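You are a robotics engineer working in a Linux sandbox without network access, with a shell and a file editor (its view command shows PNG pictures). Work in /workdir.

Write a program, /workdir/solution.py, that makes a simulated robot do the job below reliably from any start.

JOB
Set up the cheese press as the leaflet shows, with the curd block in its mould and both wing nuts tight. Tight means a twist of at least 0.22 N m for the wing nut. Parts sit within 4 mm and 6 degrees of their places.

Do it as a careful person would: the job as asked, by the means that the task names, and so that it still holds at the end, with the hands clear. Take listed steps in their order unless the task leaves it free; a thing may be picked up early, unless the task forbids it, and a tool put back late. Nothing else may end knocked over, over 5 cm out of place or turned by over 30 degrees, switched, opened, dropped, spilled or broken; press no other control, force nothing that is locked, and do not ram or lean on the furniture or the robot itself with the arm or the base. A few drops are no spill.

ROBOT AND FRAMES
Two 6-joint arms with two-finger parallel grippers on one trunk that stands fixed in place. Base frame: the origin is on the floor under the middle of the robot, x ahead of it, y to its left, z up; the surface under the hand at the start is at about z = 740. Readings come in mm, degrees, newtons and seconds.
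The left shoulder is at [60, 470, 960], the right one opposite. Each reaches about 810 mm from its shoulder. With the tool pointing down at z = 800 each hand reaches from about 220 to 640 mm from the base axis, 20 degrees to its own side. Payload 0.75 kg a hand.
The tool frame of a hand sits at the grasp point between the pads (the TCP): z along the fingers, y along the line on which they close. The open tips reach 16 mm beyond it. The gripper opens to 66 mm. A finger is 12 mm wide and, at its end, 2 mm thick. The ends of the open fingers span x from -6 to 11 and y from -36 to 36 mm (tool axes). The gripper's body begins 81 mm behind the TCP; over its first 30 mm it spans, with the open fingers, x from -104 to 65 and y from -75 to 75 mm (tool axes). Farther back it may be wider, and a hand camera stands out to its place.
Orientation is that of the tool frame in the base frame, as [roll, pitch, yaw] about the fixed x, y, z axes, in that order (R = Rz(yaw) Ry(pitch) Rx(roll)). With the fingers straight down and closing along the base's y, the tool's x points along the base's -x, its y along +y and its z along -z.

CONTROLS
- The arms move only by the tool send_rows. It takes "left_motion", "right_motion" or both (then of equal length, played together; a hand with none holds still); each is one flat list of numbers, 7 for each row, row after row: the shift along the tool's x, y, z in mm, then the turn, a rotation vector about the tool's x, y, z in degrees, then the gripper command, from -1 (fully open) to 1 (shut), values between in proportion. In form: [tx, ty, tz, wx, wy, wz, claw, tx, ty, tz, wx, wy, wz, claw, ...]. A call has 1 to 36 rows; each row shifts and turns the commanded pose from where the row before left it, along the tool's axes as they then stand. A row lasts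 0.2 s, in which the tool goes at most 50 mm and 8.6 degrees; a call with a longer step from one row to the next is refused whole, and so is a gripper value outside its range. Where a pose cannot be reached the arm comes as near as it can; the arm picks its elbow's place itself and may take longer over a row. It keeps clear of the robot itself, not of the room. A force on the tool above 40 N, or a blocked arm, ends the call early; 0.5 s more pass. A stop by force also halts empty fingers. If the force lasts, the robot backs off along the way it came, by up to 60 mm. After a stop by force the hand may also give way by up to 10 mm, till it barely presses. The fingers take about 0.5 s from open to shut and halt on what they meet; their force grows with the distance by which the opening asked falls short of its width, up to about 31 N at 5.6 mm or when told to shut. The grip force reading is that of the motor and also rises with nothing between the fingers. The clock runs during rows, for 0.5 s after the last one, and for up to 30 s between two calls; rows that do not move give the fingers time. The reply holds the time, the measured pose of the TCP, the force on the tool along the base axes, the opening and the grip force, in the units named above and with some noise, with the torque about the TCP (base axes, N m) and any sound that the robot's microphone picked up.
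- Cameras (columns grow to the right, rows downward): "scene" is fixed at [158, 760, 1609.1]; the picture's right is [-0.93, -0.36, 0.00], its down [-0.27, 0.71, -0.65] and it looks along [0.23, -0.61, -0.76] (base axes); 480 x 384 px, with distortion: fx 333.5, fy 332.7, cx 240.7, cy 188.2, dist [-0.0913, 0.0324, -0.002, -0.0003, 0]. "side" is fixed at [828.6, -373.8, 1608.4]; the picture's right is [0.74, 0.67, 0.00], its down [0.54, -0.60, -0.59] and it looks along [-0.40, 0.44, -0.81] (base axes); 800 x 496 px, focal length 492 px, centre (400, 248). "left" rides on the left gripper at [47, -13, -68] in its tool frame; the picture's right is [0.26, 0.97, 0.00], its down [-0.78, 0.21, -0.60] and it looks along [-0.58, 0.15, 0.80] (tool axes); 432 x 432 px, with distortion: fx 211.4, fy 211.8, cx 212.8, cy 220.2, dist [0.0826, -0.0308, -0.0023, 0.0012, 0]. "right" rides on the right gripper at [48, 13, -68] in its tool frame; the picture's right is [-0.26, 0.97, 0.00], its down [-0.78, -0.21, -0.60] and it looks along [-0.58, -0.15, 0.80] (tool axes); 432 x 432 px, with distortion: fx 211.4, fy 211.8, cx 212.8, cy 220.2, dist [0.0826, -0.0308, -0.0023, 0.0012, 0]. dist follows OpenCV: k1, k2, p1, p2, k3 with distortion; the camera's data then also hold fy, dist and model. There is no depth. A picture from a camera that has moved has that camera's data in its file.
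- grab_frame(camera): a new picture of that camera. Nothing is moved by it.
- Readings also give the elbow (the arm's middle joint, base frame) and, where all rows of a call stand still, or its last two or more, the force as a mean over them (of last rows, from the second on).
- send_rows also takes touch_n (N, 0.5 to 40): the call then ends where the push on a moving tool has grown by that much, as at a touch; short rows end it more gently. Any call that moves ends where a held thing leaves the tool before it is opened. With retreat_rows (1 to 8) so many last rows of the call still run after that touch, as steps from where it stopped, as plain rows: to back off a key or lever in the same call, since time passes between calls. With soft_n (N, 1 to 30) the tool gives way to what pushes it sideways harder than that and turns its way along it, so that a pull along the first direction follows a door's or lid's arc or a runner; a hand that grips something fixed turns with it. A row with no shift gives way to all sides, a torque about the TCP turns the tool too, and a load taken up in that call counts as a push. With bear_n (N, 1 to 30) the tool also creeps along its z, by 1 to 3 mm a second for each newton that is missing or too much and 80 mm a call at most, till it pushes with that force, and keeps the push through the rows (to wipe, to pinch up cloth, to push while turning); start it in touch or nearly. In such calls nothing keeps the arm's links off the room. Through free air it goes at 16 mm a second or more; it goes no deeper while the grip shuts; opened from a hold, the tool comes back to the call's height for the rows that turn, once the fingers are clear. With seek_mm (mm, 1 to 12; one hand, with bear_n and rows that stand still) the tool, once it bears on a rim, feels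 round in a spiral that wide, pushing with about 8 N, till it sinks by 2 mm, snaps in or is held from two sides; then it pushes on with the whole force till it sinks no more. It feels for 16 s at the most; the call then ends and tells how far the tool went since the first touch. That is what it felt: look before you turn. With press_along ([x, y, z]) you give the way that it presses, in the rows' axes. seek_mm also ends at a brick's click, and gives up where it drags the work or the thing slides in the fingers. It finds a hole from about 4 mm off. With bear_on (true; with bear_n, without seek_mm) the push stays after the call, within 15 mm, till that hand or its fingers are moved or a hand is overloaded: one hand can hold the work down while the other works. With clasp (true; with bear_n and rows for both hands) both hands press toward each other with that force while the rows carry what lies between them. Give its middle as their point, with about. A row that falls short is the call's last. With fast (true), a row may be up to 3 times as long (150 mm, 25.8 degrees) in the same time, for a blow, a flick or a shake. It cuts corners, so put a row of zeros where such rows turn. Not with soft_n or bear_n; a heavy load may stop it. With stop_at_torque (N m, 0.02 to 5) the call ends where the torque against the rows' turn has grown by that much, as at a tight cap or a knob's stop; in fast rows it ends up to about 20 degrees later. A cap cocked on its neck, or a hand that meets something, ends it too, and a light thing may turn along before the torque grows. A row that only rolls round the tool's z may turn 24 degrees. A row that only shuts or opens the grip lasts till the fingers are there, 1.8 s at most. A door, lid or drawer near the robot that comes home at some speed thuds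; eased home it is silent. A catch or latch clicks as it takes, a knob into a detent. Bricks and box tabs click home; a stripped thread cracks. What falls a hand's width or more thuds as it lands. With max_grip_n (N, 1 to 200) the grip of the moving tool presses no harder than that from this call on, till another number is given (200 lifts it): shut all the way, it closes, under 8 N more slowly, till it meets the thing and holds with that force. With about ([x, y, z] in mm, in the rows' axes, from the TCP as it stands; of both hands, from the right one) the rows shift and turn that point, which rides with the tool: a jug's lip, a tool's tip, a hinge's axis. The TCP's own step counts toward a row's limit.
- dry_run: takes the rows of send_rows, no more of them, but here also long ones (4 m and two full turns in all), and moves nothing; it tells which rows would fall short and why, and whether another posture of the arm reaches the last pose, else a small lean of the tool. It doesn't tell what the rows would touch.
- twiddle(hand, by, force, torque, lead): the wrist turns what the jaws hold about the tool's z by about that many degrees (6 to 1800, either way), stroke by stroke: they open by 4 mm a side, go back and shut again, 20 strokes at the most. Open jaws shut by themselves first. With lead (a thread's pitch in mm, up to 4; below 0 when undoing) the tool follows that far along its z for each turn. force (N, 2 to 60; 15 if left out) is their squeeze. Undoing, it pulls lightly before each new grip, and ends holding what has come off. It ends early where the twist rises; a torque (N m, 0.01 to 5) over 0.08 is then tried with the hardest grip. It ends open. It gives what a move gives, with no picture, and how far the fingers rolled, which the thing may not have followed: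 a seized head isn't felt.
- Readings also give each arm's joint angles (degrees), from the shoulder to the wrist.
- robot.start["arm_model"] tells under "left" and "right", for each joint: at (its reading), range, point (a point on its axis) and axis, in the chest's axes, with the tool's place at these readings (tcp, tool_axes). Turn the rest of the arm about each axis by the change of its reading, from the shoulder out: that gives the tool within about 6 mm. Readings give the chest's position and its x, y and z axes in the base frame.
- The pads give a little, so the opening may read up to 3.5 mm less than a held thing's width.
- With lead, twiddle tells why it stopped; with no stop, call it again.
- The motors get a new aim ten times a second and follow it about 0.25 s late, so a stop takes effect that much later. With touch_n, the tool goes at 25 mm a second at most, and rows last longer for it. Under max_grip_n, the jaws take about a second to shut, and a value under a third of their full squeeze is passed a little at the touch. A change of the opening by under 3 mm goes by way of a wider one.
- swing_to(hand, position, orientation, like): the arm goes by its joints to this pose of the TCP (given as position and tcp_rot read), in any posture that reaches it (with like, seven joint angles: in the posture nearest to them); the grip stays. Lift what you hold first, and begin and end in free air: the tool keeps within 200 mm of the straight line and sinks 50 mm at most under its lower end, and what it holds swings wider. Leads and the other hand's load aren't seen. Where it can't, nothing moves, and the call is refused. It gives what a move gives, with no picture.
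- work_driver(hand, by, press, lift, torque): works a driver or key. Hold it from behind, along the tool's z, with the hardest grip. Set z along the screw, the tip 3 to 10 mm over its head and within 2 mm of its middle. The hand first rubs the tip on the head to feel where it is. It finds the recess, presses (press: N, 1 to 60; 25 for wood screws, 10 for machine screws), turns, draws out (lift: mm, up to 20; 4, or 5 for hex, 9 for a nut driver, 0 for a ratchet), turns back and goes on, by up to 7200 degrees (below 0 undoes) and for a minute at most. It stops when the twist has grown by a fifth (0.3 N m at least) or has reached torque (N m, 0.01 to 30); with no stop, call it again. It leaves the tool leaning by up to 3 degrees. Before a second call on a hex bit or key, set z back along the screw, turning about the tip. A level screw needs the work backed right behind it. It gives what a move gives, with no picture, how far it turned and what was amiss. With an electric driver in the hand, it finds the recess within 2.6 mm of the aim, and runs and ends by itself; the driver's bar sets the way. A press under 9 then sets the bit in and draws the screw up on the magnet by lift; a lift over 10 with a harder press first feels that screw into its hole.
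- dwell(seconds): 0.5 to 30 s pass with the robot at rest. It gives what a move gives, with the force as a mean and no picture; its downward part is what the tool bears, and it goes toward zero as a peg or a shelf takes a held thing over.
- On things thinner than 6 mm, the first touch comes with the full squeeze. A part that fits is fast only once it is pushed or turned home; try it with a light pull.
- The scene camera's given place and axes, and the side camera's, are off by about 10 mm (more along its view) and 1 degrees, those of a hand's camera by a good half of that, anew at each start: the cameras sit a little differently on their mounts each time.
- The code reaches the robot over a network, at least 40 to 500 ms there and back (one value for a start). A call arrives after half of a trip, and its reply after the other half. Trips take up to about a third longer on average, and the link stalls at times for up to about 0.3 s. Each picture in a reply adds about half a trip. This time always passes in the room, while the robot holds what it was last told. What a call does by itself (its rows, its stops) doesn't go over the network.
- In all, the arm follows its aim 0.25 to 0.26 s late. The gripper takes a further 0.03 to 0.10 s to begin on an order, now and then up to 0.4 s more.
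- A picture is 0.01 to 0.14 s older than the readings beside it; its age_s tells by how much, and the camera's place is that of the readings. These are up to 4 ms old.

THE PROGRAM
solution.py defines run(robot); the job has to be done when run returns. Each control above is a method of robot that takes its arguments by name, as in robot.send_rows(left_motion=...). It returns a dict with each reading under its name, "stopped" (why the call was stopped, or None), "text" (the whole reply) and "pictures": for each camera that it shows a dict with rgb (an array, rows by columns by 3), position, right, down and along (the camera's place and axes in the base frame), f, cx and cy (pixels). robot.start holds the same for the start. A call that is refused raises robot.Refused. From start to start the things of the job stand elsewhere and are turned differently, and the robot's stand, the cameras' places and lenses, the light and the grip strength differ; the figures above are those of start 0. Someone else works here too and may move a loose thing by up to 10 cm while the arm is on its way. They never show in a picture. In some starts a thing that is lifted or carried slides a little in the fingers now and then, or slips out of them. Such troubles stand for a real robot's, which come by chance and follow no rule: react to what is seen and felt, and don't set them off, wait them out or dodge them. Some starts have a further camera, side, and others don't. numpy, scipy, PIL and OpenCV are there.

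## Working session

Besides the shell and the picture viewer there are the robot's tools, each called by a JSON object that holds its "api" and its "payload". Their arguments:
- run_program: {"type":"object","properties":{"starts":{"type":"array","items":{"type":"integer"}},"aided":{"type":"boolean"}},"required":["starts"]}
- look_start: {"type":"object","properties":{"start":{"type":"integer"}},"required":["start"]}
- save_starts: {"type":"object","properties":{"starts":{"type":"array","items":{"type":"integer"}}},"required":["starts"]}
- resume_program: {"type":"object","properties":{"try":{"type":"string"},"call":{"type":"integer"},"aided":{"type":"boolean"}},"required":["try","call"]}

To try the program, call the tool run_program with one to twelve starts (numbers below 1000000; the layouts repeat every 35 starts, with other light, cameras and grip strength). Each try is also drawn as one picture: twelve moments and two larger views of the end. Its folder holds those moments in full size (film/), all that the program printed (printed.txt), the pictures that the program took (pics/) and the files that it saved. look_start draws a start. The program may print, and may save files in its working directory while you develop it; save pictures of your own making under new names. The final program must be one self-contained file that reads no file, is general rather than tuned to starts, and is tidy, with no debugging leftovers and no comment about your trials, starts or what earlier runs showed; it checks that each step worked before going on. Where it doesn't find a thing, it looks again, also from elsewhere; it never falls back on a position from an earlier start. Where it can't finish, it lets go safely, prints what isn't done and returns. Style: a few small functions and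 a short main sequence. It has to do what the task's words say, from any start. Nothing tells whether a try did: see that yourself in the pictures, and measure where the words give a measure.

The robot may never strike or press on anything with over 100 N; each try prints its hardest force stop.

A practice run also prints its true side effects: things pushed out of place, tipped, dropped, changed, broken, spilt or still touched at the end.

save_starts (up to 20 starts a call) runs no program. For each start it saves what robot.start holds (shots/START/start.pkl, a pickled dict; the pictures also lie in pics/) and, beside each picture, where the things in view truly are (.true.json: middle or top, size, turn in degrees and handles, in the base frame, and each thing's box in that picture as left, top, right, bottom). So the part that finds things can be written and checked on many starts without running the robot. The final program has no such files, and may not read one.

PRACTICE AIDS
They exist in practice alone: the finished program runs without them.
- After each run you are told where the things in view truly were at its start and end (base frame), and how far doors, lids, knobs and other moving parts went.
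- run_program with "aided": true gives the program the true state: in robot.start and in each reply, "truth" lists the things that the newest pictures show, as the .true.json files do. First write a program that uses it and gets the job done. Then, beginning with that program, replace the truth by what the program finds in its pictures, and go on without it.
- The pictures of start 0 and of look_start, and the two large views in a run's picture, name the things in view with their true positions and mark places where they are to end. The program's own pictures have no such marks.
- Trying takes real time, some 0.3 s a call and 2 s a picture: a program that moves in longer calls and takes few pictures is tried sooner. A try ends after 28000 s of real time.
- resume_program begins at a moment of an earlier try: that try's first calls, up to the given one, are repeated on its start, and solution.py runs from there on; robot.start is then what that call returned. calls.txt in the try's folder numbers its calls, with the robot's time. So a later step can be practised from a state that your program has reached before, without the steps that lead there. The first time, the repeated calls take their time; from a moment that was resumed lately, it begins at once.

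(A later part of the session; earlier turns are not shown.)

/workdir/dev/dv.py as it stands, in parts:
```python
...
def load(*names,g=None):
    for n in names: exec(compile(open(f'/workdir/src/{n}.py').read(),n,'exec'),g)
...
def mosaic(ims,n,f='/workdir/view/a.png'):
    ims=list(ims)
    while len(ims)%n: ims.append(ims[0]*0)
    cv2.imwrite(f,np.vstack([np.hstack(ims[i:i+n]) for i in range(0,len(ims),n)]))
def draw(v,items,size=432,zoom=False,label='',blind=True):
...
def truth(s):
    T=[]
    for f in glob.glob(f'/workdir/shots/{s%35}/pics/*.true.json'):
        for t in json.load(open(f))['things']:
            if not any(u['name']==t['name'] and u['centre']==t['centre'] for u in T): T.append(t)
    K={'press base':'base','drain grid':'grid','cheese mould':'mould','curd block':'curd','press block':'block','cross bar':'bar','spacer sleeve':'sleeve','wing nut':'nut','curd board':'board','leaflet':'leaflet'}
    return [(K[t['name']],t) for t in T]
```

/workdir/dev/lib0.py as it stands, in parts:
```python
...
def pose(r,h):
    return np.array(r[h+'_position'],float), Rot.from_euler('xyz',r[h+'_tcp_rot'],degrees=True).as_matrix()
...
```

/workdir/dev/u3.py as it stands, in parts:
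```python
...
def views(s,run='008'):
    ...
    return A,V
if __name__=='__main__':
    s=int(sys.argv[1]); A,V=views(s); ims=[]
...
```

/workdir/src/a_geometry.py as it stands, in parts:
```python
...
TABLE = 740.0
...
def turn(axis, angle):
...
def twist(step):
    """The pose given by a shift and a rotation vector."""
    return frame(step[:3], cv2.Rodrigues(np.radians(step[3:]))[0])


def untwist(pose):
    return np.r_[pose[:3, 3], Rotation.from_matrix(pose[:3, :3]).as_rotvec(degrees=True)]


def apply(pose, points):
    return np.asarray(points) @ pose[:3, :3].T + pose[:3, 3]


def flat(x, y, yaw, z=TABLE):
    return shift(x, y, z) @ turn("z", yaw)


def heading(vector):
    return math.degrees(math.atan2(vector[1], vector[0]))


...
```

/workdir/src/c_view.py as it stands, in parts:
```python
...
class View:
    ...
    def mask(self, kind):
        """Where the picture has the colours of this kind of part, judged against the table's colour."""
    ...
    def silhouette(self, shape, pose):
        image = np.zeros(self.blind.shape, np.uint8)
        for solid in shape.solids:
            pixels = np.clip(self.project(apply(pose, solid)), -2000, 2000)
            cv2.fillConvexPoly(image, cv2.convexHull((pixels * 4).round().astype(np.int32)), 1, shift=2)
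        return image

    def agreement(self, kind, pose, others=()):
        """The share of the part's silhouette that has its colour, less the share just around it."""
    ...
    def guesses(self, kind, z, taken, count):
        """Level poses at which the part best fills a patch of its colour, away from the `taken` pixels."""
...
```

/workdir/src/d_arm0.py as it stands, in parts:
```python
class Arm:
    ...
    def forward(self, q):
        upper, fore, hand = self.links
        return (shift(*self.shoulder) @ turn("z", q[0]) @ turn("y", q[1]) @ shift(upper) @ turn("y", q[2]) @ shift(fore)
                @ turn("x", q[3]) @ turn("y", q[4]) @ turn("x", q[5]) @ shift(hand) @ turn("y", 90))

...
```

View /workdir/view/a.png

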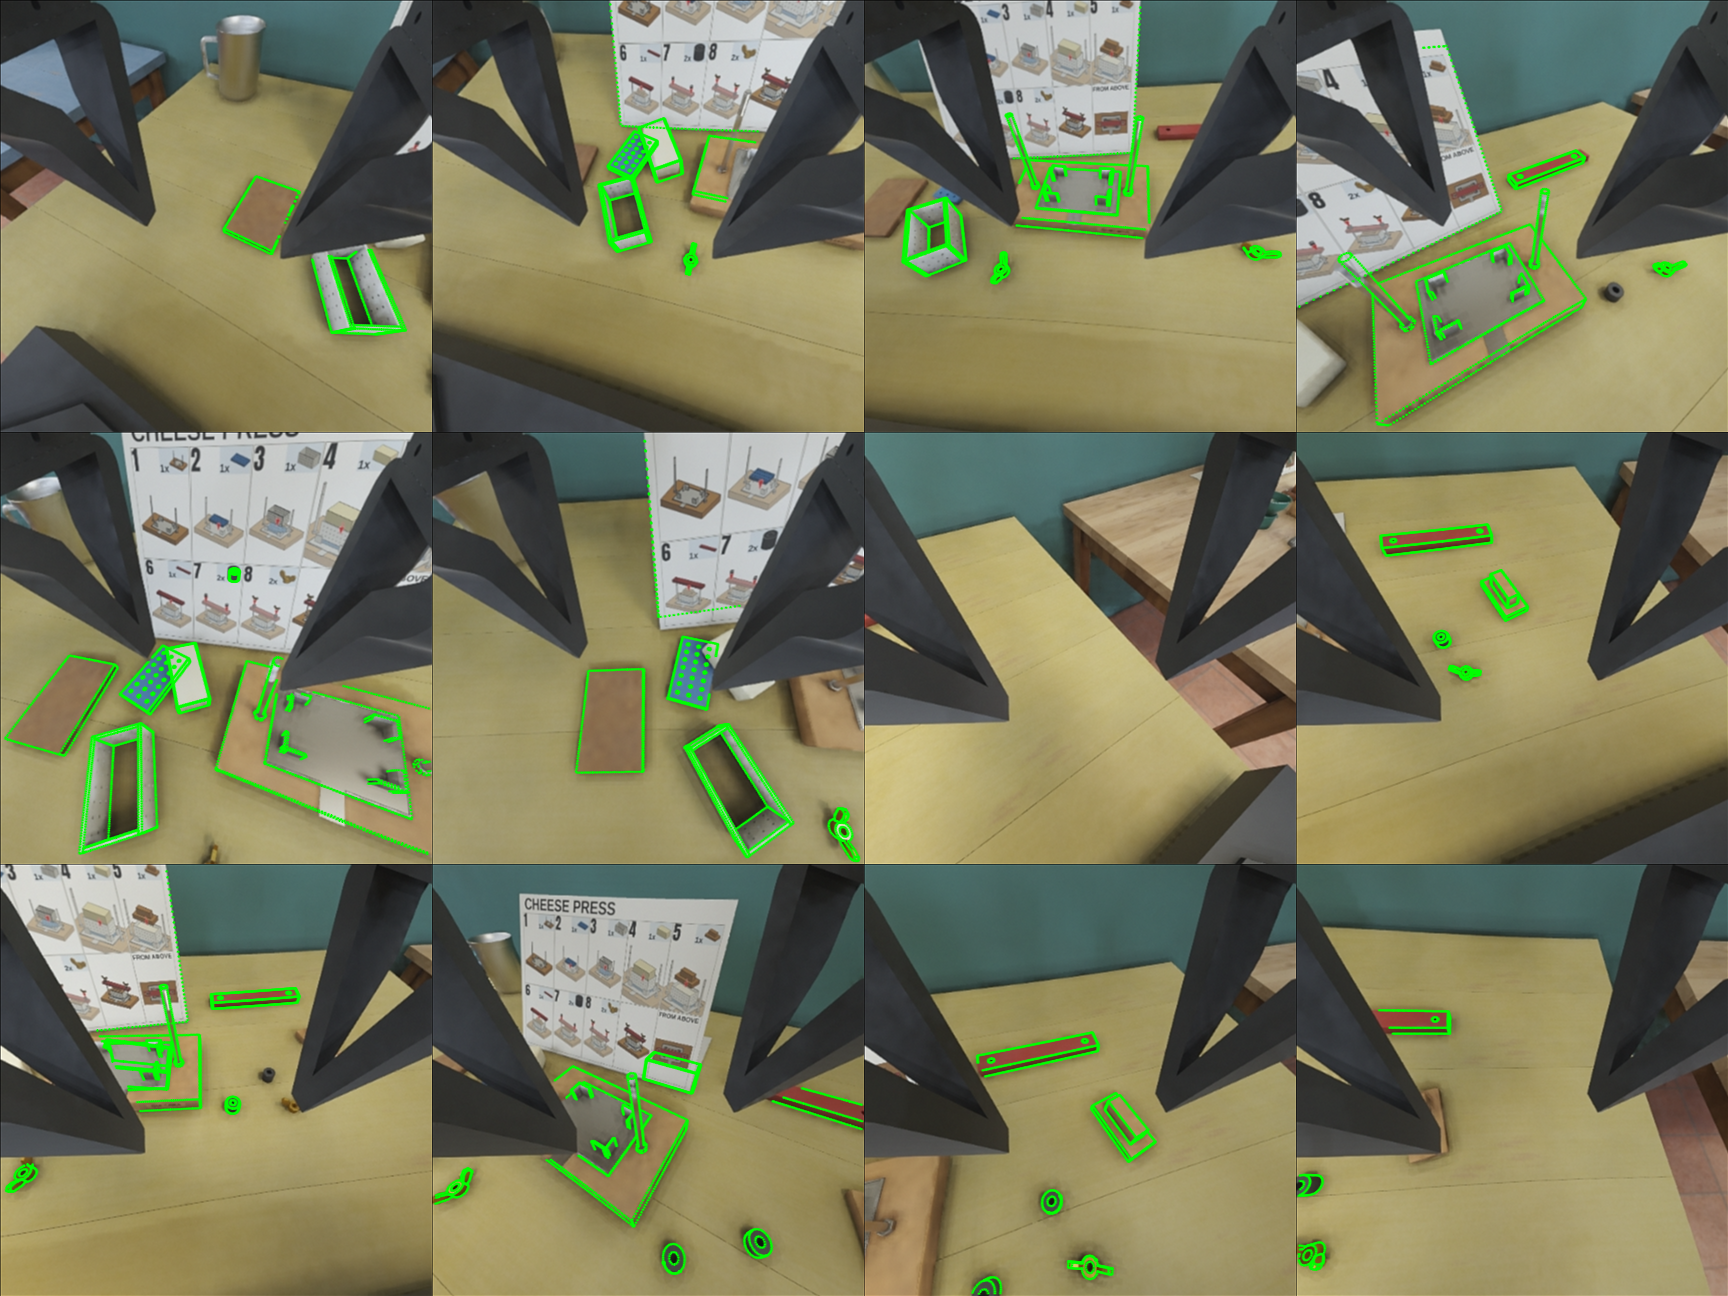

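```bash
cd /workdir; cat > src/e_scene.py <<'E'

# ---------------------------------------------------------------- finding the parts

LEVEL, ROUGH, TILTED = (10, 10, 1.5, 0.7, 0.7, 6), (15, 15, 15, 4, 4, 6), (10, 10, 8, 10, 10, 6)


class Part:
    def __init__(self, kind, pose):
        self.kind, self.shape, self.pose = kind, SHAPES[kind], pose
        self.seat = None
        self.sightings = []

    @property
    def spot(self):
        return self.pose[:2, 3]


def solids(parts, but=None):
    return [(part.shape, part.pose) for part in parts if part is not but]


def gap(shape, pose, others):
    """The least distance from a shape to the others; below zero where they overlap."""
    least = 99.0
    for other, place in others:
        if norm(pose[:3, 3] - place[:3, 3]) < shape.radius + other.radius + 20:
            relative = inv(place) @ pose
            least = min(least, other.distances(apply(relative, shape.probes)).min(),
                        shape.distances(apply(inv(relative), other.probes)).min())
    return least


def sight(view, kind, pose, spread, others, prior=None):
    """Fits a part in a view, and scores the fit by its edges and colour."""
    shape = SHAPES[kind]
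    spans = (8, 6, 4, 3, 2, 2) if shape.radius > 40 else (4, 3, 2, 2)
    found = view.fit(shape, pose, spread, others, prior, spans)
    return found._replace(quality=found.quality * view.agreement(kind, found.pose, others))


def find(views, kind, known, count=1, spread=LEVEL):
    """The `count` best supported parts of a kind that lie on the table, clear of the known ones."""
    others, seen = solids(known), []
    spread = np.maximum(spread, TILTED) if kind == "curd" else spread
    for view in views:
        taken = np.zeros(view.blind.shape, np.uint8)
        for part in known:
            taken |= cv2.dilate(view.silhouette(part.shape, part.pose), np.ones((3, 3)))
        in_front = [(part.shape, part.pose) for part in known if part.kind in ("base", "mould", "curd")]
        for guess in view.guesses(kind, TABLE + 6 * (kind == "curd"), taken, count + 2):
            found = sight(view, kind, guess, spread, in_front)
            if found.quality > 0.27 and found.share > 0.2 and (taken & view.mask(kind) == 0).any():
                seen.append((view, found))
    parts = []
    while seen and len(parts) < count:
        weights = np.array([(s.quality - 0.15) * s.share for _, s in seen])
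        spots = np.array([s.pose[:2, 3] for _, s in seen])
        distances = norm(spots[:, None] - spots, axis=2)
        near = distances < 12 + 3 * spread[2] * (kind != "curd") + SHAPES[kind].radius / 15
        best = (near @ weights + weights).argmax()
        part = Part(kind, seen[best][1].pose)
        closest = {seen[i][0]: seen[i][1] for i in np.argsort(weights) if near[best, i]}
        if gap(part.shape, part.pose, others + solids(parts)) > -10 and not behind_leaflet(part, known):
            part.sightings = [(view, inv(view.pose) @ s.pose, s.information) for view, s in closest.items() if s.share > 0.4 or kind == "leaflet"]
            part.support = near[best] @ weights
            parts.append(part)
        seen = [s for s, distance in zip(seen, distances[best]) if distance > 15]
    return parts


def behind_leaflet(part, known):
    places = [apply(inv(other.pose), part.pose[:3, 3]) for other in known if other.kind == "leaflet"]
    return any(abs(x) < 230 and y > -96 for x, y, _ in places)


def calibrate(arms, parts):
    """Finds the joint offsets with which all sightings of each part agree and the parts lie flat on the table."""
    size = 6 * (len(arms) + len(parts))
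    for tolerance in (60, 20, 8, 4, 3, 3):
        matrix, pull = np.zeros((size, size)), np.zeros(size)
        matrix[:12, :12], pull[:12] = np.eye(12) / 9, -np.concatenate([arm.offset for arm in arms]) / 9
        for i, part in enumerate(parts):
            own = np.arange(6) + 6 * (len(arms) + i)
            level = flat(*part.spot, heading(part.pose[:, 0]))
            stiffness = np.array((99, 99, 10, 15, 15, 99) if part.kind in ("curd", "leaflet") else (99, 99, 0.4, 0.2, 0.2, 99)) ** -2.0
            matrix[own, own] += stiffness
            pull[own] -= stiffness * untwist(inv(level) @ part.pose)
            for view, local, information in part.sightings:
                arm = view.arm
                poses = [arm.true_pose(view.joints + nudge) @ arm.mount @ local for nudge in np.eye(7, 6, -1) * 0.01]
                half_turn = turn("z", 0 if poses[0][:3, 0] @ part.pose[:3, 0] > 0 else 180)
                errors = np.array([untwist(inv(pose) @ part.pose @ half_turn) for pose in poses])
                slopes = np.zeros((6, size))
                slopes[:, np.arange(6) + 6 * arms.index(arm)] = (errors[1:] - errors[0]).T * 100
                slopes[:, own] = np.kron(np.eye(2), half_turn[:3, :3])
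                weight = inv(2 * inv(information + 1e-4 * np.eye(6)) + np.diag(np.repeat((0.7, 0.25), 3) ** 2))
                weight /= 1 + errors[0] @ weight @ errors[0] / tolerance ** 2
                matrix += slopes.T @ weight @ slopes
                pull -= slopes.T @ weight @ errors[0]
        steps = np.linalg.solve(matrix, pull).reshape(-1, 6)
        for arm, step in zip(arms, steps):
            arm.offset += step
        for part, step in zip(parts, steps[len(arms):]):
            part.pose = part.pose @ twist(step)

E
cat >> src/d_arm0.py <<'E'

    def true_pose(self, joints):
        return self.forward(joints + self.offset)
E
cat > dev/u4.py <<'E'
import sys; sys.path.insert(0,'dev')
from u3 import *
import dv
load('e_scene',g=globals())
def survey(A,V):
    for spread,kinds in ((ROUGH,('leaflet','base','bar','mould','board','grid','block')),(LEVEL,COLOURS)):
        parts=[]
        for kind in kinds: parts+=find(V,kind,parts,2 if kind in('nut','sleeve') else 1,spread)
        calibrate(list(A.values()),parts)
        for v in V: v.pose=v.arm.true_pose(v.joints)@v.arm.mount
    return parts
def report(s,parts):
    out=[]
    for p in parts:
        c=apply(p.pose,[0,0,20 if p.kind=='curd' else 0]); T=[t for k,t in truth(s) if k==p.kind]
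        y=heading(p.pose[:,0])
        if not T: out.append(f'{p.kind}({len(p.sightings)},{p.support:.1f}) at {c[0]:.0f},{c[1]:.0f},{y:.0f}'); continue
        t=min(T,key=lambda t:norm(c[:2]-t['centre'][:2])); d=c[:2]-t['centre'][:2]
        out.append(f"{p.kind}({len(p.sightings)},{p.support:.1f}) {d[0]:.0f},{d[1]:.0f},{((y-t['yaw']+90)%180-90)*(p.kind!='sleeve'):.0f}"+(f" z{c[2]-t['centre'][2]:.0f} T{np.degrees(np.arccos(p.pose[2,2])):.0f}/{t['tilt']}" if p.kind=='curd' else ''))
    return ' | '.join(out)
if __name__=='__main__':
  for s in map(int,sys.argv[1:]):
    t=time.time(); A,V=views(s); parts=survey(A,V)
    print(s,round(time.time()-t),A['left'].offset,A['right'].offset); print('  ',report(s,parts),flush=True)
    pickle.dump(({h:a.offset for h,a in A.items()},[(p.kind,p.pose) for p in parts]),open(f'dev/sv{s}.pkl','wb'))
    mosaic([draw(v,[(p.shape,p.pose,(0,255,0)) for p in parts],blind=False) for v in V],4,f'view/s{s}.png')
E
export OMP_NUM_THREADS=1 OPENBLAS_NUM_THREADS=1; python3 dev/u4.py 7 4 12 16 > /tmp/a.txt & python3 dev/u4.py 18 19 20 29 > /tmp/b.txt; wait; cat /tmp/a.txt /tmp/b.txt
```

```text
7 31 [ 0.06  0.3  -0.34  1.07  3.41  0.14] [ 0.73  0.39 -0.43 -0.84  1.58  3.25]
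   leaflet(5,1.4) -10,4,-0 | base(5,1.2) -8,3,0 | bar(6,4.4) -6,4,0 | board(4,1.6) -10,4,-90 | mould(5,2.3) -9,3,1 | curd(1,0.9) -8,4,0 z-2 T11/9 | grid(3,1.4) -9,3,-0 | block(2,1.0) -5,3,2 | nut(6,2.2) -6,2,0 | nut(5,1.8) -9,2,1 | sleeve(5,1.7) -6,3,-0 | sleeve(3,1.1) -7,2,-0
4 41 [ 0.22  0.47 -0.65 -0.18  0.54  1.64] [-0.08 -0.43  0.38  0.51 -0.78 -4.11]
   leaflet(5,1.3) at 775,-23,-82 | base(5,1.3) 2,2,0 | bar(4,2.3) 3,2,0 | board(4,1.6) at 552,409,168 | mould(3,1.6) 2,1,0 | curd(2,1.0) 2,5,0 z-1 T22/22 | grid(5,3.1) 1,1,-0 | block(4,1.1) 3,1,0 | nut(4,1.3) 2,1,-0 | nut(3,1.0) 2,1,-1 | sleeve(3,1.2) 1,1,0
12 28 [-0.19 -0.15 -0.02 -0.28 -0.14 -2.52] [ 0.21  0.12 -0.32 -0.48  0.38 -0.84]
   leaflet(3,1.2) at 777,37,-94 | base(4,1.2) -0,0,0 | bar(4,3.4) 1,-1,1 | board(3,1.2) at 591,330,1 | mould(4,1.7) -0,1,-1 | curd(3,2.5) 1,1,1 z0 T15/15 | grid(4,2.5) 0,-0,-1 | block(4,1.7) 2,-1,-0 | nut(5,2.3) 1,0,-0 | nut(4,2.0) 0,-0,-1 | sleeve(6,2.0) 0,-0,0 | sleeve(3,1.2) 0,-0,-0
16 34 [ 0.6  -0.01  0.06 -0.87  0.91  1.7 ] [-0.44  0.05 -0.22  2.01 -0.02 -1.31]
   leaflet(3,0.5) at 838,108,-85 | base(5,1.1) -2,3,0 | bar(6,3.4) -1,5,0 | board(3,2.0) at 515,472,0 | mould(4,1.4) -3,4,0 | curd(3,1.3) -4,1,-1 z-1 T6/9 | grid(5,2.4) -4,2,0 | block(3,0.6) 1,5,1 | nut(5,2.1) -1,3,1 | nut(6,1.9) -1,2,1 | sleeve(2,0.7) -1,4,-0 | sleeve(1,0.3) -1,4,0
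18 37 [ 0.19 -0.54  0.63 -0.36 -1.43  0.97] [ 1.33  0.18 -0.33 -3.37 -1.82 -5.29]
   leaflet(3,0.9) at 852,-8,-94 | base(4,1.6) 5,-1,0 | bar(4,2.4) 7,-1,0 | board(3,1.7) at 523,320,0 | mould(4,1.5) 4,-1,0 | curd(6,4.5) 4,0,1 z0 T19/18 | grid(4,1.4) 4,-0,-0 | block(6,2.4) 6,-0,-0 | nut(4,1.9) 6,-2,0 | nut(4,1.8) 6,-2,-0 | sleeve(3,1.2) 6,-2,-0 | sleeve(2,0.9) 6,-2,-0
19 45 [ 0.28  0.03  0.05  1.07  2.16 -0.38] [ 0.99 -0.04 -0.2  -1.05 -0.04  2.34]
   leaflet(4,0.6) at 873,169,-85 | base(6,1.5) -4,5,1 | bar(6,5.5) -2,5,1 | board(3,2.0) -7,5,-89 | mould(3,1.4) -6,3,1 | curd(3,3.4) -4,6,-0 z-1 T1/0 | grid(1,0.5) -5,4,1 | block(5,2.2) -4,4,0 | nut(5,2.4) -2,4,2 | nut(5,1.4) -6,6,-2 | sleeve(3,1.3) -3,3,-0 | sleeve(4,1.3) -2,2,0
20 29 [-0.07 -0.12  0.09  0.15  0.85 -0.28] [ 0.12 -0.44  0.37  0.94 -0.11 -1.94]
   leaflet(6,1.1) at 783,28,-93 | base(5,1.2) -3,1,-0 | bar(6,3.2) -3,2,0 | board(2,0.3) -7,2,90 | mould(4,1.6) -2,1,0 | curd(1,0.3) -3,7,-1 z-8 T3/0 | grid(3,2.3) -3,2,0 | block(4,2.0) -5,2,-0 | nut(6,2.0) -3,1,-0 | nut(3,1.1) -3,2,0 | sleeve(4,1.5) -3,3,0 | sleeve(4,1.2) -4,2,0
29 25 [-0.66  0.53 -0.78  2.29  0.46  0.81] [-0.25 -0.06  0.23  0.23 -0.02 -0.14]
   leaflet(4,1.3) at 846,57,-94 | base(5,1.7) 2,-1,0 | bar(4,2.6) 1,-1,0 | board(3,1.9) 2,-1,-90 | mould(3,1.3) 2,-1,-0 | curd(5,3.5) 4,2,1 z-3 T1/0 | block(5,2.3) 2,-1,0 | nut(5,2.1) 1,1,-0 | nut(4,1.8) 3,-1,4 | sleeve(3,1.2) 0,0,-0 | sleeve(2,0.7) 0,0,0
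```

```bash
cd /workdir; ls; ls src dev; wc -l src/* dev/*.py
```

```text
dev
pics
runs
shots
solution.py
src
start0
view
dev:
basefit.pkl
basefit2.pkl
crop.py
dv.py
e1.py
e2.py
kin0.py
lib0.py
mock0.py
montage.py
mount.pkl
mount2.pkl
obs0.pkl
pics.py
sv12.pkl
sv16.pkl
sv18.pkl
sv19.pkl
sv20.pkl
sv29.pkl
sv4.pkl
sv7.pkl
t1.py
t2.py
t3.py
t4.py
t5.py
t6.py
t7.py
t8.py
truth.py
u1.py
u2.py
u3.py
u4.py
vis0.py

src:
a_geometry.py
b_shapes.py
c_view.py
d_arm0.py
e_scene.py
   62 src/a_geometry.py
   98 src/b_shapes.py
  207 src/c_view.py
   53 src/d_arm0.py
  105 src/e_scene.py
   10 dev/crop.py
   30 dev/dv.py
   16 dev/e1.py
   17 dev/e2.py
   33 dev/kin0.py
   30 dev/lib0.py
   18 dev/mock0.py
   12 dev/montage.py
   10 dev/pics.py
   26 dev/t1.py
   23 dev/t2.py
   18 dev/t3.py
   27 dev/t4.py
   28 dev/t5.py
   34 dev/t6.py
   34 dev/t7.py
   29 dev/t8.py
   14 dev/truth.py
   14 dev/u1.py
   16 dev/u2.py
   25 dev/u3.py
   26 dev/u4.py
  146 dev/vis0.py
 1161 total
```

```bash
cd /workdir; cat src/a_geometry.py src/b_shapes.py
```

```text
"""Sets up the cheese press: grid, mould, curd, press block, cross bar, sleeves and wing nuts."""
import math
from collections import namedtuple

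import cv2
import numpy as np
from numpy.linalg import inv, norm
from scipy.optimize import least_squares
from scipy.spatial import ConvexHull
from scipy.spatial.transform import Rotation

TABLE = 740.0


# ---------------------------------------------------------------- poses (4 x 4, mm and degrees)

def shift(x=0.0, y=0.0, z=0.0):
    pose = np.eye(4)
    pose[:3, 3] = x, y, z
    return pose


def turn(axis, angle):
    i, j = {"x": (1, 2), "y": (2, 0), "z": (0, 1)}[axis]
    pose = np.eye(4)
    pose[i, i] = pose[j, j] = math.cos(math.radians(angle))
    pose[j, i] = math.sin(math.radians(angle))
    pose[i, j] = -pose[j, i]
    return pose


def frame(position, axes):
    pose = shift(*position)
    pose[:3, :3] = axes
    return pose


def twist(step):
    """The pose given by a shift and a rotation vector."""
    return frame(step[:3], cv2.Rodrigues(np.radians(step[3:]))[0])


def untwist(pose):
    return np.r_[pose[:3, 3], Rotation.from_matrix(pose[:3, :3]).as_rotvec(degrees=True)]


def apply(pose, points):
    return np.asarray(points) @ pose[:3, :3].T + pose[:3, 3]


def flat(x, y, yaw, z=TABLE):
    return shift(x, y, z) @ turn("z", yaw)


def heading(vector):
    return math.degrees(math.atan2(vector[1], vector[0]))


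def downward(lean=0.0):
    """Tool axes for fingers that point down, and by `lean` along x."""
    return turn("y", 180 - lean)


# ---------------------------------------------------------------- shapes

def prism(outline, low, high):
    return np.array([(x, y, z) for x, y in outline for z in (low, high)], float)


def box(length, width, low, high, x=0.0, y=0.0):
    return prism([(x + a * length / 2, y + b * width / 2) for a in (1, -1) for b in (1, -1)], low, high)


def ring(diameter, z, x=0.0, y=0.0, sides=16):
    angles = np.arange(sides) * 2 * np.pi / sides
    return np.c_[x + diameter / 2 * np.cos(angles), y + diameter / 2 * np.sin(angles), np.full(sides, z)]


def cylinder(diameter, low, high, x=0.0, sides=16):
    return prism(ring(diameter, 0, x, 0, sides)[:, :2], low, high)


def mirrored(solid, *signs):
    return [np.array(solid, float) * (a, b, 1) for a, b in signs]


class Shape:
    """Convex solids, sampled along their edges and along closed lines drawn on their tops."""

    def __init__(self, solids, lines=(), step=2.0):
        hulls = [ConvexHull(solid) for solid in solids]
        planes = [np.unique(hull.equations.round(6), axis=0) for hull in hulls]
        self.planes = np.array([np.resize(p, (max(map(len, planes)), 4)) for p in planes])
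        self.solids = solids
        self.corners = np.vstack(solids)
        self.radius = norm(self.corners, axis=1).max()
        edges = [(a, b, (0, 0, 1), (0, 0, -1)) for line in lines for a, b in zip(line, np.roll(line, 1, 0))]
        for hull in hulls:
            normals = hull.equations[:, :3]
            edges += [(*hull.points[np.intersect1d(face, hull.simplices[j])], normals[i], normals[j])
                      for i, face in enumerate(hull.simplices) for j in hull.neighbors[i]
                      if j > i and normals[i] @ normals[j] < 0.9999]
        samples = []
        for a, b, left, right in edges:
            count = max(1, round(norm(b - a) / step))
            samples += [(a + (b - a) * (i + 0.5) / count, (b - a) / norm(b - a), left, right) for i in range(count)]
        self.points, self.tangents, self.left, self.right = np.array(samples, float).transpose(1, 0, 2)
        _, sparse = np.unique((self.points / 7).round(), axis=0, return_index=True)
        self.probes = np.r_[self.points[sparse], self.corners]

    def heights(self, points):
        """How far each point lies outside each plane of each solid."""
        return self.planes[..., :3] @ np.transpose(points) + self.planes[..., 3:]

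    def distances(self, points):
        return self.heights(points).max(1).min(0)

    def hides(self, points, eye, margin=-0.15):
        far, near = self.heights(points) - margin, self.heights([eye]) - margin
        crossing = far / np.where(far == near, 1e-9, far - near)
        entered, left = np.where(far > 0, crossing, 0).max(1), np.where(near > 0, crossing, 1).min(1)
        return (~((far > 0) & (near > 0)).any(1) & (entered < left)).any(0)

    def outline(self, eye):
        """Indices of the edge points that show from `eye`."""
        left, right = [((eye - self.points) * side).sum(1) > 0 for side in (self.left, self.right)]
        sharp = (self.left * self.right).sum(1) < 0.8
        index = np.flatnonzero((left ^ right) | (left & right & sharp))
        return index[~self.hides(self.points[index], eye)]


ENDS, SIDES = ((1, 1), (-1, 1)), ((1, 1), (1, -1))
CORNERS = ((1, 1), (1, -1), (-1, 1), (-1, -1))
ROD, ROD_TOP = 88.0, 175.0
GUIDE = ((0, 33.5), (3.7, 33.5), (3.7, 51.8), (0.7, 56.8), (0, 56.8))
WING = ((8.5, 3), (14, 6), (23, 16), (23, 22), (19, 24), (14, 20), (8.5, 12))
SHAPES = {
    "base": Shape([box(247.6, 147.8, 3.6, 32), box(143.7, 103.3, 32, 34.3)]
                  + mirrored(cylinder(7.8, 32, ROD_TOP, ROD), *ENDS)
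                  + mirrored(cylinder(14.7, 32, 38.8, ROD, 6), *ENDS)
                  + mirrored([(x, 34.4 - d, z) for d, z in GUIDE for x in (34, 57)], *CORNERS)
                  + mirrored([(57 - d, y, z) for d, z in GUIDE for y in (15.8, 34.4)], *CORNERS), step=3),
    "grid": Shape([box(104, 58, 0, 12)], [ring(4.8, 12, 13.4 * i, 17.1 * j, 6) for i in range(-3, 4) for j in (-1, 0, 1)]),
    "mould": Shape(mirrored(box(104, 3.3, 0, 50, 0, 27.35), *SIDES) + mirrored(box(3.3, 51.4, 0, 50, 50.35), *ENDS)),
    "curd": Shape([np.r_[box(90, 44, 0, 40), box(92, 44, 1, 39), box(90, 46, 1, 39)]]),
    "block": Shape([box(94, 48, 0, 12.6), box(62.6, 22.1, 12.6, 40)]),
    "bar": Shape([box(220, 36, 0, 18)], [ring(10, 18, ROD), ring(10, 18, -ROD)]),
    "sleeve": Shape([cylinder(22, 0, 20, sides=24)], [ring(9.5, 20)], step=1.5),
    "nut": Shape([cylinder(18, 0, 12)] + mirrored([(x, y, z) for x, z in WING for y in (2.2, -2.2)], *ENDS),
                 [ring(9, 12)], step=1.5),
    "board": Shape([box(140, 90, 0, 12)], step=3),
    "leaflet": Shape([[(x, y + d, z) for x in (210, -210) for y, z in ((-96, 2), (39, 265)) for d in (0, 2)]], step=8),
}
FINGER = ((-0.8, 0, 14.5), (8.8, 0, 14.5), (-0.8, 2.5, 14.5), (8.8, 2.5, 14.5),
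          (-34.6, 9.2, -81), (-34.6, 42, -81), (28.5, 42.4, -81), (20, 9.2, -81))


def fingers(width):
    return mirrored(np.add(FINGER, (0, width / 2 - 0.5, 0)), *SIDES)
```

```bash
cd /workdir; cat src/c_view.py
```

```text
# ---------------------------------------------------------------- pictures

def camera_pose(picture):
    axes = np.c_[picture["right"], picture["down"], picture["along"]]
    return frame(picture["position"], Rotation.from_matrix(axes).as_matrix())


def sample(image, pixels):
    return cv2.remap(image, pixels.astype(np.float32), None, cv2.INTER_LINEAR, borderMode=cv2.BORDER_REPLICATE)


class View:
    """A hand camera's picture. `pose` is where the camera truly was; `blind` covers the fingers and the rim."""

    def __init__(self, picture):
        self.rgb = picture["rgb"]
        self.pose = np.eye(4)
        self.focal = np.array([picture["f"], picture.get("fy", picture["f"])])
        self.centre = np.array([picture["cx"], picture["cy"]])
        self.dist = np.array(picture.get("dist", np.zeros(5)), float)
        self.smooth = cv2.GaussianBlur(self.rgb.astype(np.float32), (0, 0), 0.7)
        red, green, blue = (self.smooth / 130).transpose(2, 0, 1)
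        self.features = np.dstack([(red + green + blue) * 0.23, (red - green) * 2.5, (red + green - 2 * blue) * 0.75])
        self.blind = np.zeros(red.shape, np.float32)
        self.tints = None

    def rays(self, pixels):
        matrix = np.r_[np.c_[np.diag(self.focal), self.centre], [[0, 0, 1]]]
        ideal = cv2.undistortPoints(np.array(pixels, float).reshape(-1, 1, 2), matrix, self.dist)[:, 0]
        return np.c_[ideal, np.ones(len(ideal))] @ self.pose[:3, :3].T

    def ground(self, pixels, z):
        rays = self.rays(pixels)
        return self.pose[:3, 3] + rays * (z - self.pose[2, 3]) / np.minimum(rays[:, 2:], -0.05)

    def project(self, points):
        local = apply(inv(self.pose), points)
        x, y = [local[..., i] / np.maximum(local[..., 2], 1) for i in (0, 1)]
        k1, k2, p1, p2, k3 = self.dist
        r = np.minimum(x * x + y * y, 3)
        gain = 1 + r * (k1 + r * (k2 + r * k3))
        return np.stack([x * gain + 2 * p1 * x * y + p2 * (r + 2 * x * x),
                         y * gain + 2 * p2 * x * y + p1 * (r + 2 * y * y)], -1) * self.focal + self.centre

    def cover(self, shape, pose):
        """Marks what the shape hides, and the picture's rim, as blind."""
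        rows, columns = self.blind.shape
        grid = np.mgrid[:rows:2, :columns:2][::-1].reshape(2, -1).T + 0.5
        eye = self.pose[:3, 3]
        hidden = shape.hides(apply(inv(pose), eye + 300 * self.rays(grid)), apply(inv(pose), eye), 1.0)
        self.blind = cv2.resize(hidden.reshape(-1, (columns + 1) // 2).astype(np.float32), (columns, rows))
        self.blind[:2] = self.blind[-2:] = self.blind[:, :2] = self.blind[:, -2:] = 1

    def outline(self, shape, pose, others=()):
        """Visible edge points of a shape, their pixels and normals, and the share of the outline that they make up."""
        eye = self.pose[:3, 3]
        index = shape.outline(apply(inv(pose), eye))
        points = apply(pose, shape.points[index])
        pixels = self.project(points)
        along = self.project(points + 0.1 * shape.tangents[index] @ pose[:3, :3].T) - pixels
        normals = along[:, ::-1] * (1, -1) / (norm(along, axis=1, keepdims=True) + 1e-9)
        seen = sample(self.blind, pixels[None])[0] < 0.1
        for other, place in others:
            seen &= ~other.hides(apply(inv(place), points), apply(inv(place), eye), 0.3)
        return shape.points[index[seen]], pixels[seen], normals[seen], seen.mean()

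    def edges(self, pixels, normals, span):
        """Offset and weight of the likeliest edge along each normal."""
        offsets = np.arange(-span - 1, span + 1.01, 0.5)
        line = pixels[:, None] + offsets[:, None] * normals[:, None]
        colours = cv2.remap(self.features, line.astype(np.float32), None, cv2.INTER_CUBIC, borderMode=cv2.BORDER_REPLICATE)
        slope = norm(colours[:, 2:] - colours[:, :-2], axis=2)
        before, here, after, offsets = slope[:, :-2], slope[:, 1:-1], slope[:, 2:], offsets[2:-2]
        peaks = (here >= after) & (here > before) & (sample(self.blind, line)[:, 2:-2] < 0.1)
        score = peaks * np.sqrt(here) * np.exp(-(offsets / span) ** 2)
        best = np.arange(len(score)), score.argmax(1)
        a, b, c = before[best], here[best], after[best]
        fine = 0.25 * np.clip((a - c) / np.minimum(a - 2 * b + c, -1e-6), -1, 1)
        return offsets[best[1]] + fine, np.clip(b / 0.12, 0, 1) ** 2 * peaks[best]

    def fit(self, shape, pose, spread, others=(), prior=None, spans=(6, 4, 3, 2, 2)):
        """Pulls a pose onto the picture's edges, within `spread` (mm and degrees, own axes) of the prior."""
        prior = pose if prior is None else prior
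        stiffness = np.diag(np.array(spread, float) ** -2)
        for span in spans:
            points, pixels, normals, share = self.outline(shape, pose, others)
            if len(points) < 12:
                return Sighting(pose, 0.0, 0.0, stiffness * 0)
            offsets, weights = self.edges(pixels, normals, span)
            goals = pixels + offsets[:, None] * normals
            nudged = np.array([points] + [apply(twist(step), points) for step in np.eye(6) * 0.01])
            for _ in range(3):
                errors = ((goals - self.project(apply(pose, nudged))) * normals).sum(2)
                slopes = (errors[0] - errors[1:]) * 100
                weighted = slopes * weights / (1 + (4 * errors[0] / span) ** 2) / (span / 2) ** 2
                information = weighted @ slopes.T
                pull = weighted @ errors[0] - stiffness @ untwist(inv(prior) @ pose)
                pose = pose @ twist(np.linalg.solve(information + stiffness, pull))
        return Sighting(pose, np.mean(weights * (abs(errors[0]) < 1)), share, information)

    def mask(self, kind):
        """Where the picture has the colours of this kind of part, judged against the table's colour."""
        if self.tints is None:
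            red, green, blue = np.log(self.smooth + 8).transpose(2, 0, 1)
            tints = np.array([red - green, green - blue, green])
            table = (abs(tints[0] - 0.07) < 0.1) & (abs(tints[1] - 0.45) < 0.2) & (self.blind == 0)
            self.tints = tints - np.median(tints[:, table | ~table.any()], axis=1)[:, None, None]
        hits = np.any([colour(*self.tints) for colour in COLOURS[kind]], axis=0)
        return (hits & (self.blind == 0)).astype(np.uint8)

    def silhouette(self, shape, pose):
        image = np.zeros(self.blind.shape, np.uint8)
        for solid in shape.solids:
            pixels = np.clip(self.project(apply(pose, solid)), -2000, 2000)
            cv2.fillConvexPoly(image, cv2.convexHull((pixels * 4).round().astype(np.int32)), 1, shift=2)
        return image

    def agreement(self, kind, pose, others=()):
        """The share of the part's silhouette that has its colour, less the share just around it."""
        clear, mask = self.blind == 0, self.mask(kind)
        inside = self.silhouette(SHAPES[kind], pose)
        around = cv2.dilate(inside, np.ones((9, 9))) > cv2.dilate(inside, np.ones((3, 3)))
        for other, place in others:
            clear &= (self.silhouette(other, place) == 0) | (inside & mask > 0)
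        inside = cv2.erode(inside, np.ones((2, 2))) > 0
        return mask[inside & clear].sum() / ((inside & clear).sum() + 1) - mask[around & clear].sum() / ((around & clear).sum() + 1)

    def guesses(self, kind, z, taken, count):
        """Level poses at which the part best fills a patch of its colour, away from the `taken` pixels."""
        shape, mask = SHAPES[kind], self.mask(kind)
        grain = max(shape.radius / 20, 1.5)
        scale = self.focal[0] / (self.pose[2, 3] - z)
        pitch = max(round(grain * scale * 0.8), 2)
        patches = np.zeros_like(mask)
        for contour in cv2.findContours(mask & ~taken, cv2.RETR_EXTERNAL, cv2.CHAIN_APPROX_SIMPLE)[0]:
            if 0.03 < cv2.contourArea(contour) / (shape.radius * scale) ** 2 < (12 if shape.radius < 40 else np.inf):
                cv2.fillConvexPoly(patches, cv2.convexHull(contour), 1)
        seeds = np.argwhere(patches[::pitch, ::pitch])[:, ::-1] * pitch
        usable = np.flatnonzero(shape.points[:, 2] < (32.1 if kind == "base" else np.inf))
        usable = usable[abs(shape.points[usable, :2]).max(1) > (73 if kind == "base" else 0)]
        index = usable[np.linspace(0, len(usable) - 1, 60).astype(int)]
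        spots = self.ground(np.r_[seeds, [self.centre]], z + shape.points[index, 2].mean())[:-1] * (1, 1, 0) + (0, 0, z)
        spots = spots[(spots[:, 0] > 200) & (spots[:, 0] < 860) & (abs(spots[:, 1]) < 650)][:20000]
        if not len(spots):
            return []
        outward = shape.left[index] + shape.right[index]
        outward *= grain / (norm(outward, axis=1, keepdims=True) + 1e-9)
        probes = np.r_[shape.points[index] - 0.5 * outward, shape.points[index] + 1.5 * outward]
        signs = cv2.GaussianBlur((2.0 * mask - 1).astype(np.float32) * (1 - self.blind), (0, 0), pitch * 0.5)
        yaws = {"sleeve": [0], "leaflet": range(-120, -59, 4)}.get(kind, range(0, 180, 9))
        scores = np.array([sample(signs, self.project(spots[:, None] + apply(turn("z", yaw), probes)))
                           @ np.repeat([1 / 60, -0.6 / 60], 60) for yaw in yaws])
        poses = []
        while len(poses) < count and scores.max() > 0.2:
            i, j = np.unravel_index(scores.argmax(), scores.shape)
            poses.append(shift(*spots[j]) @ turn("z", yaws[i]))
            scores[:, norm(spots - spots[j], axis=1) < max(shape.radius / 3, 18)] = 0
        return poses


def red(a, b, light):
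    return a > 0.35


def blue(a, b, light):
    return (a < -0.17) & (b < -0.48)


def brass(a, b, light):
    return (b + 1.5 * a > 0.3) & (b > 0.08)


def wood(a, b, light):
    return (a - 0.15 * b > 0.07) & (a < 0.35) & (abs(b) < 0.22)


def white(a, b, light):
    return (b < -0.17) & (abs(a + 0.05) < 0.12) & (light > -0.55)


def grey(a, b, light):
    return (b < -0.24) & (abs(a + 0.08) < 0.12) & (light < -0.35)


COLOURS = {"leaflet": [white], "base": [wood, white], "bar": [red], "board": [wood], "mould": [white],
           "curd": [white], "grid": [blue], "block": [wood], "nut": [brass], "sleeve": [grey]}
Sighting = namedtuple("Sighting", "pose quality share information")


def find_mount(picture, tool, width):
    """The camera's true pose in the tool frame, from where the open fingers show."""
    view = View(picture)
    view.pose = inv(tool) @ camera_pose(picture)
    tips = Shape(fingers(width), step=1.5)
    points, pixels, normals, _ = view.outline(tips, np.eye(4))
    eye = view.pose[:3, 3]
    outward = [~tips.hides(eye + 300 * view.rays(pixels + side * normals), eye, 0) for side in (2, -2)]
    rim = (outward[0] ^ outward[1]) & (points[:, 2] > -24)
    points, normals = points[rim], (normals * np.where(outward[0], 2, -2)[:, None])[rim]
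    moves = np.mgrid[-14:15, -14:15, -18:19:2].reshape(3, -1).T @ view.pose[:3, :3].T
    light = cv2.GaussianBlur(np.log(view.smooth.max(2) + 20), (0, 0), 2)
    pixels = view.project(points + moves[:, None])
    move = moves[(sample(light, pixels + normals) - sample(light, pixels - normals)).mean(1).argmax()]
    tips.outline = lambda _: np.flatnonzero(np.isin(tips.points, points).all(1))
    return inv(view.fit(tips, shift(*move), (5, 5, 5, 0.1, 0.1, 0.1)).pose) @ view.pose
```

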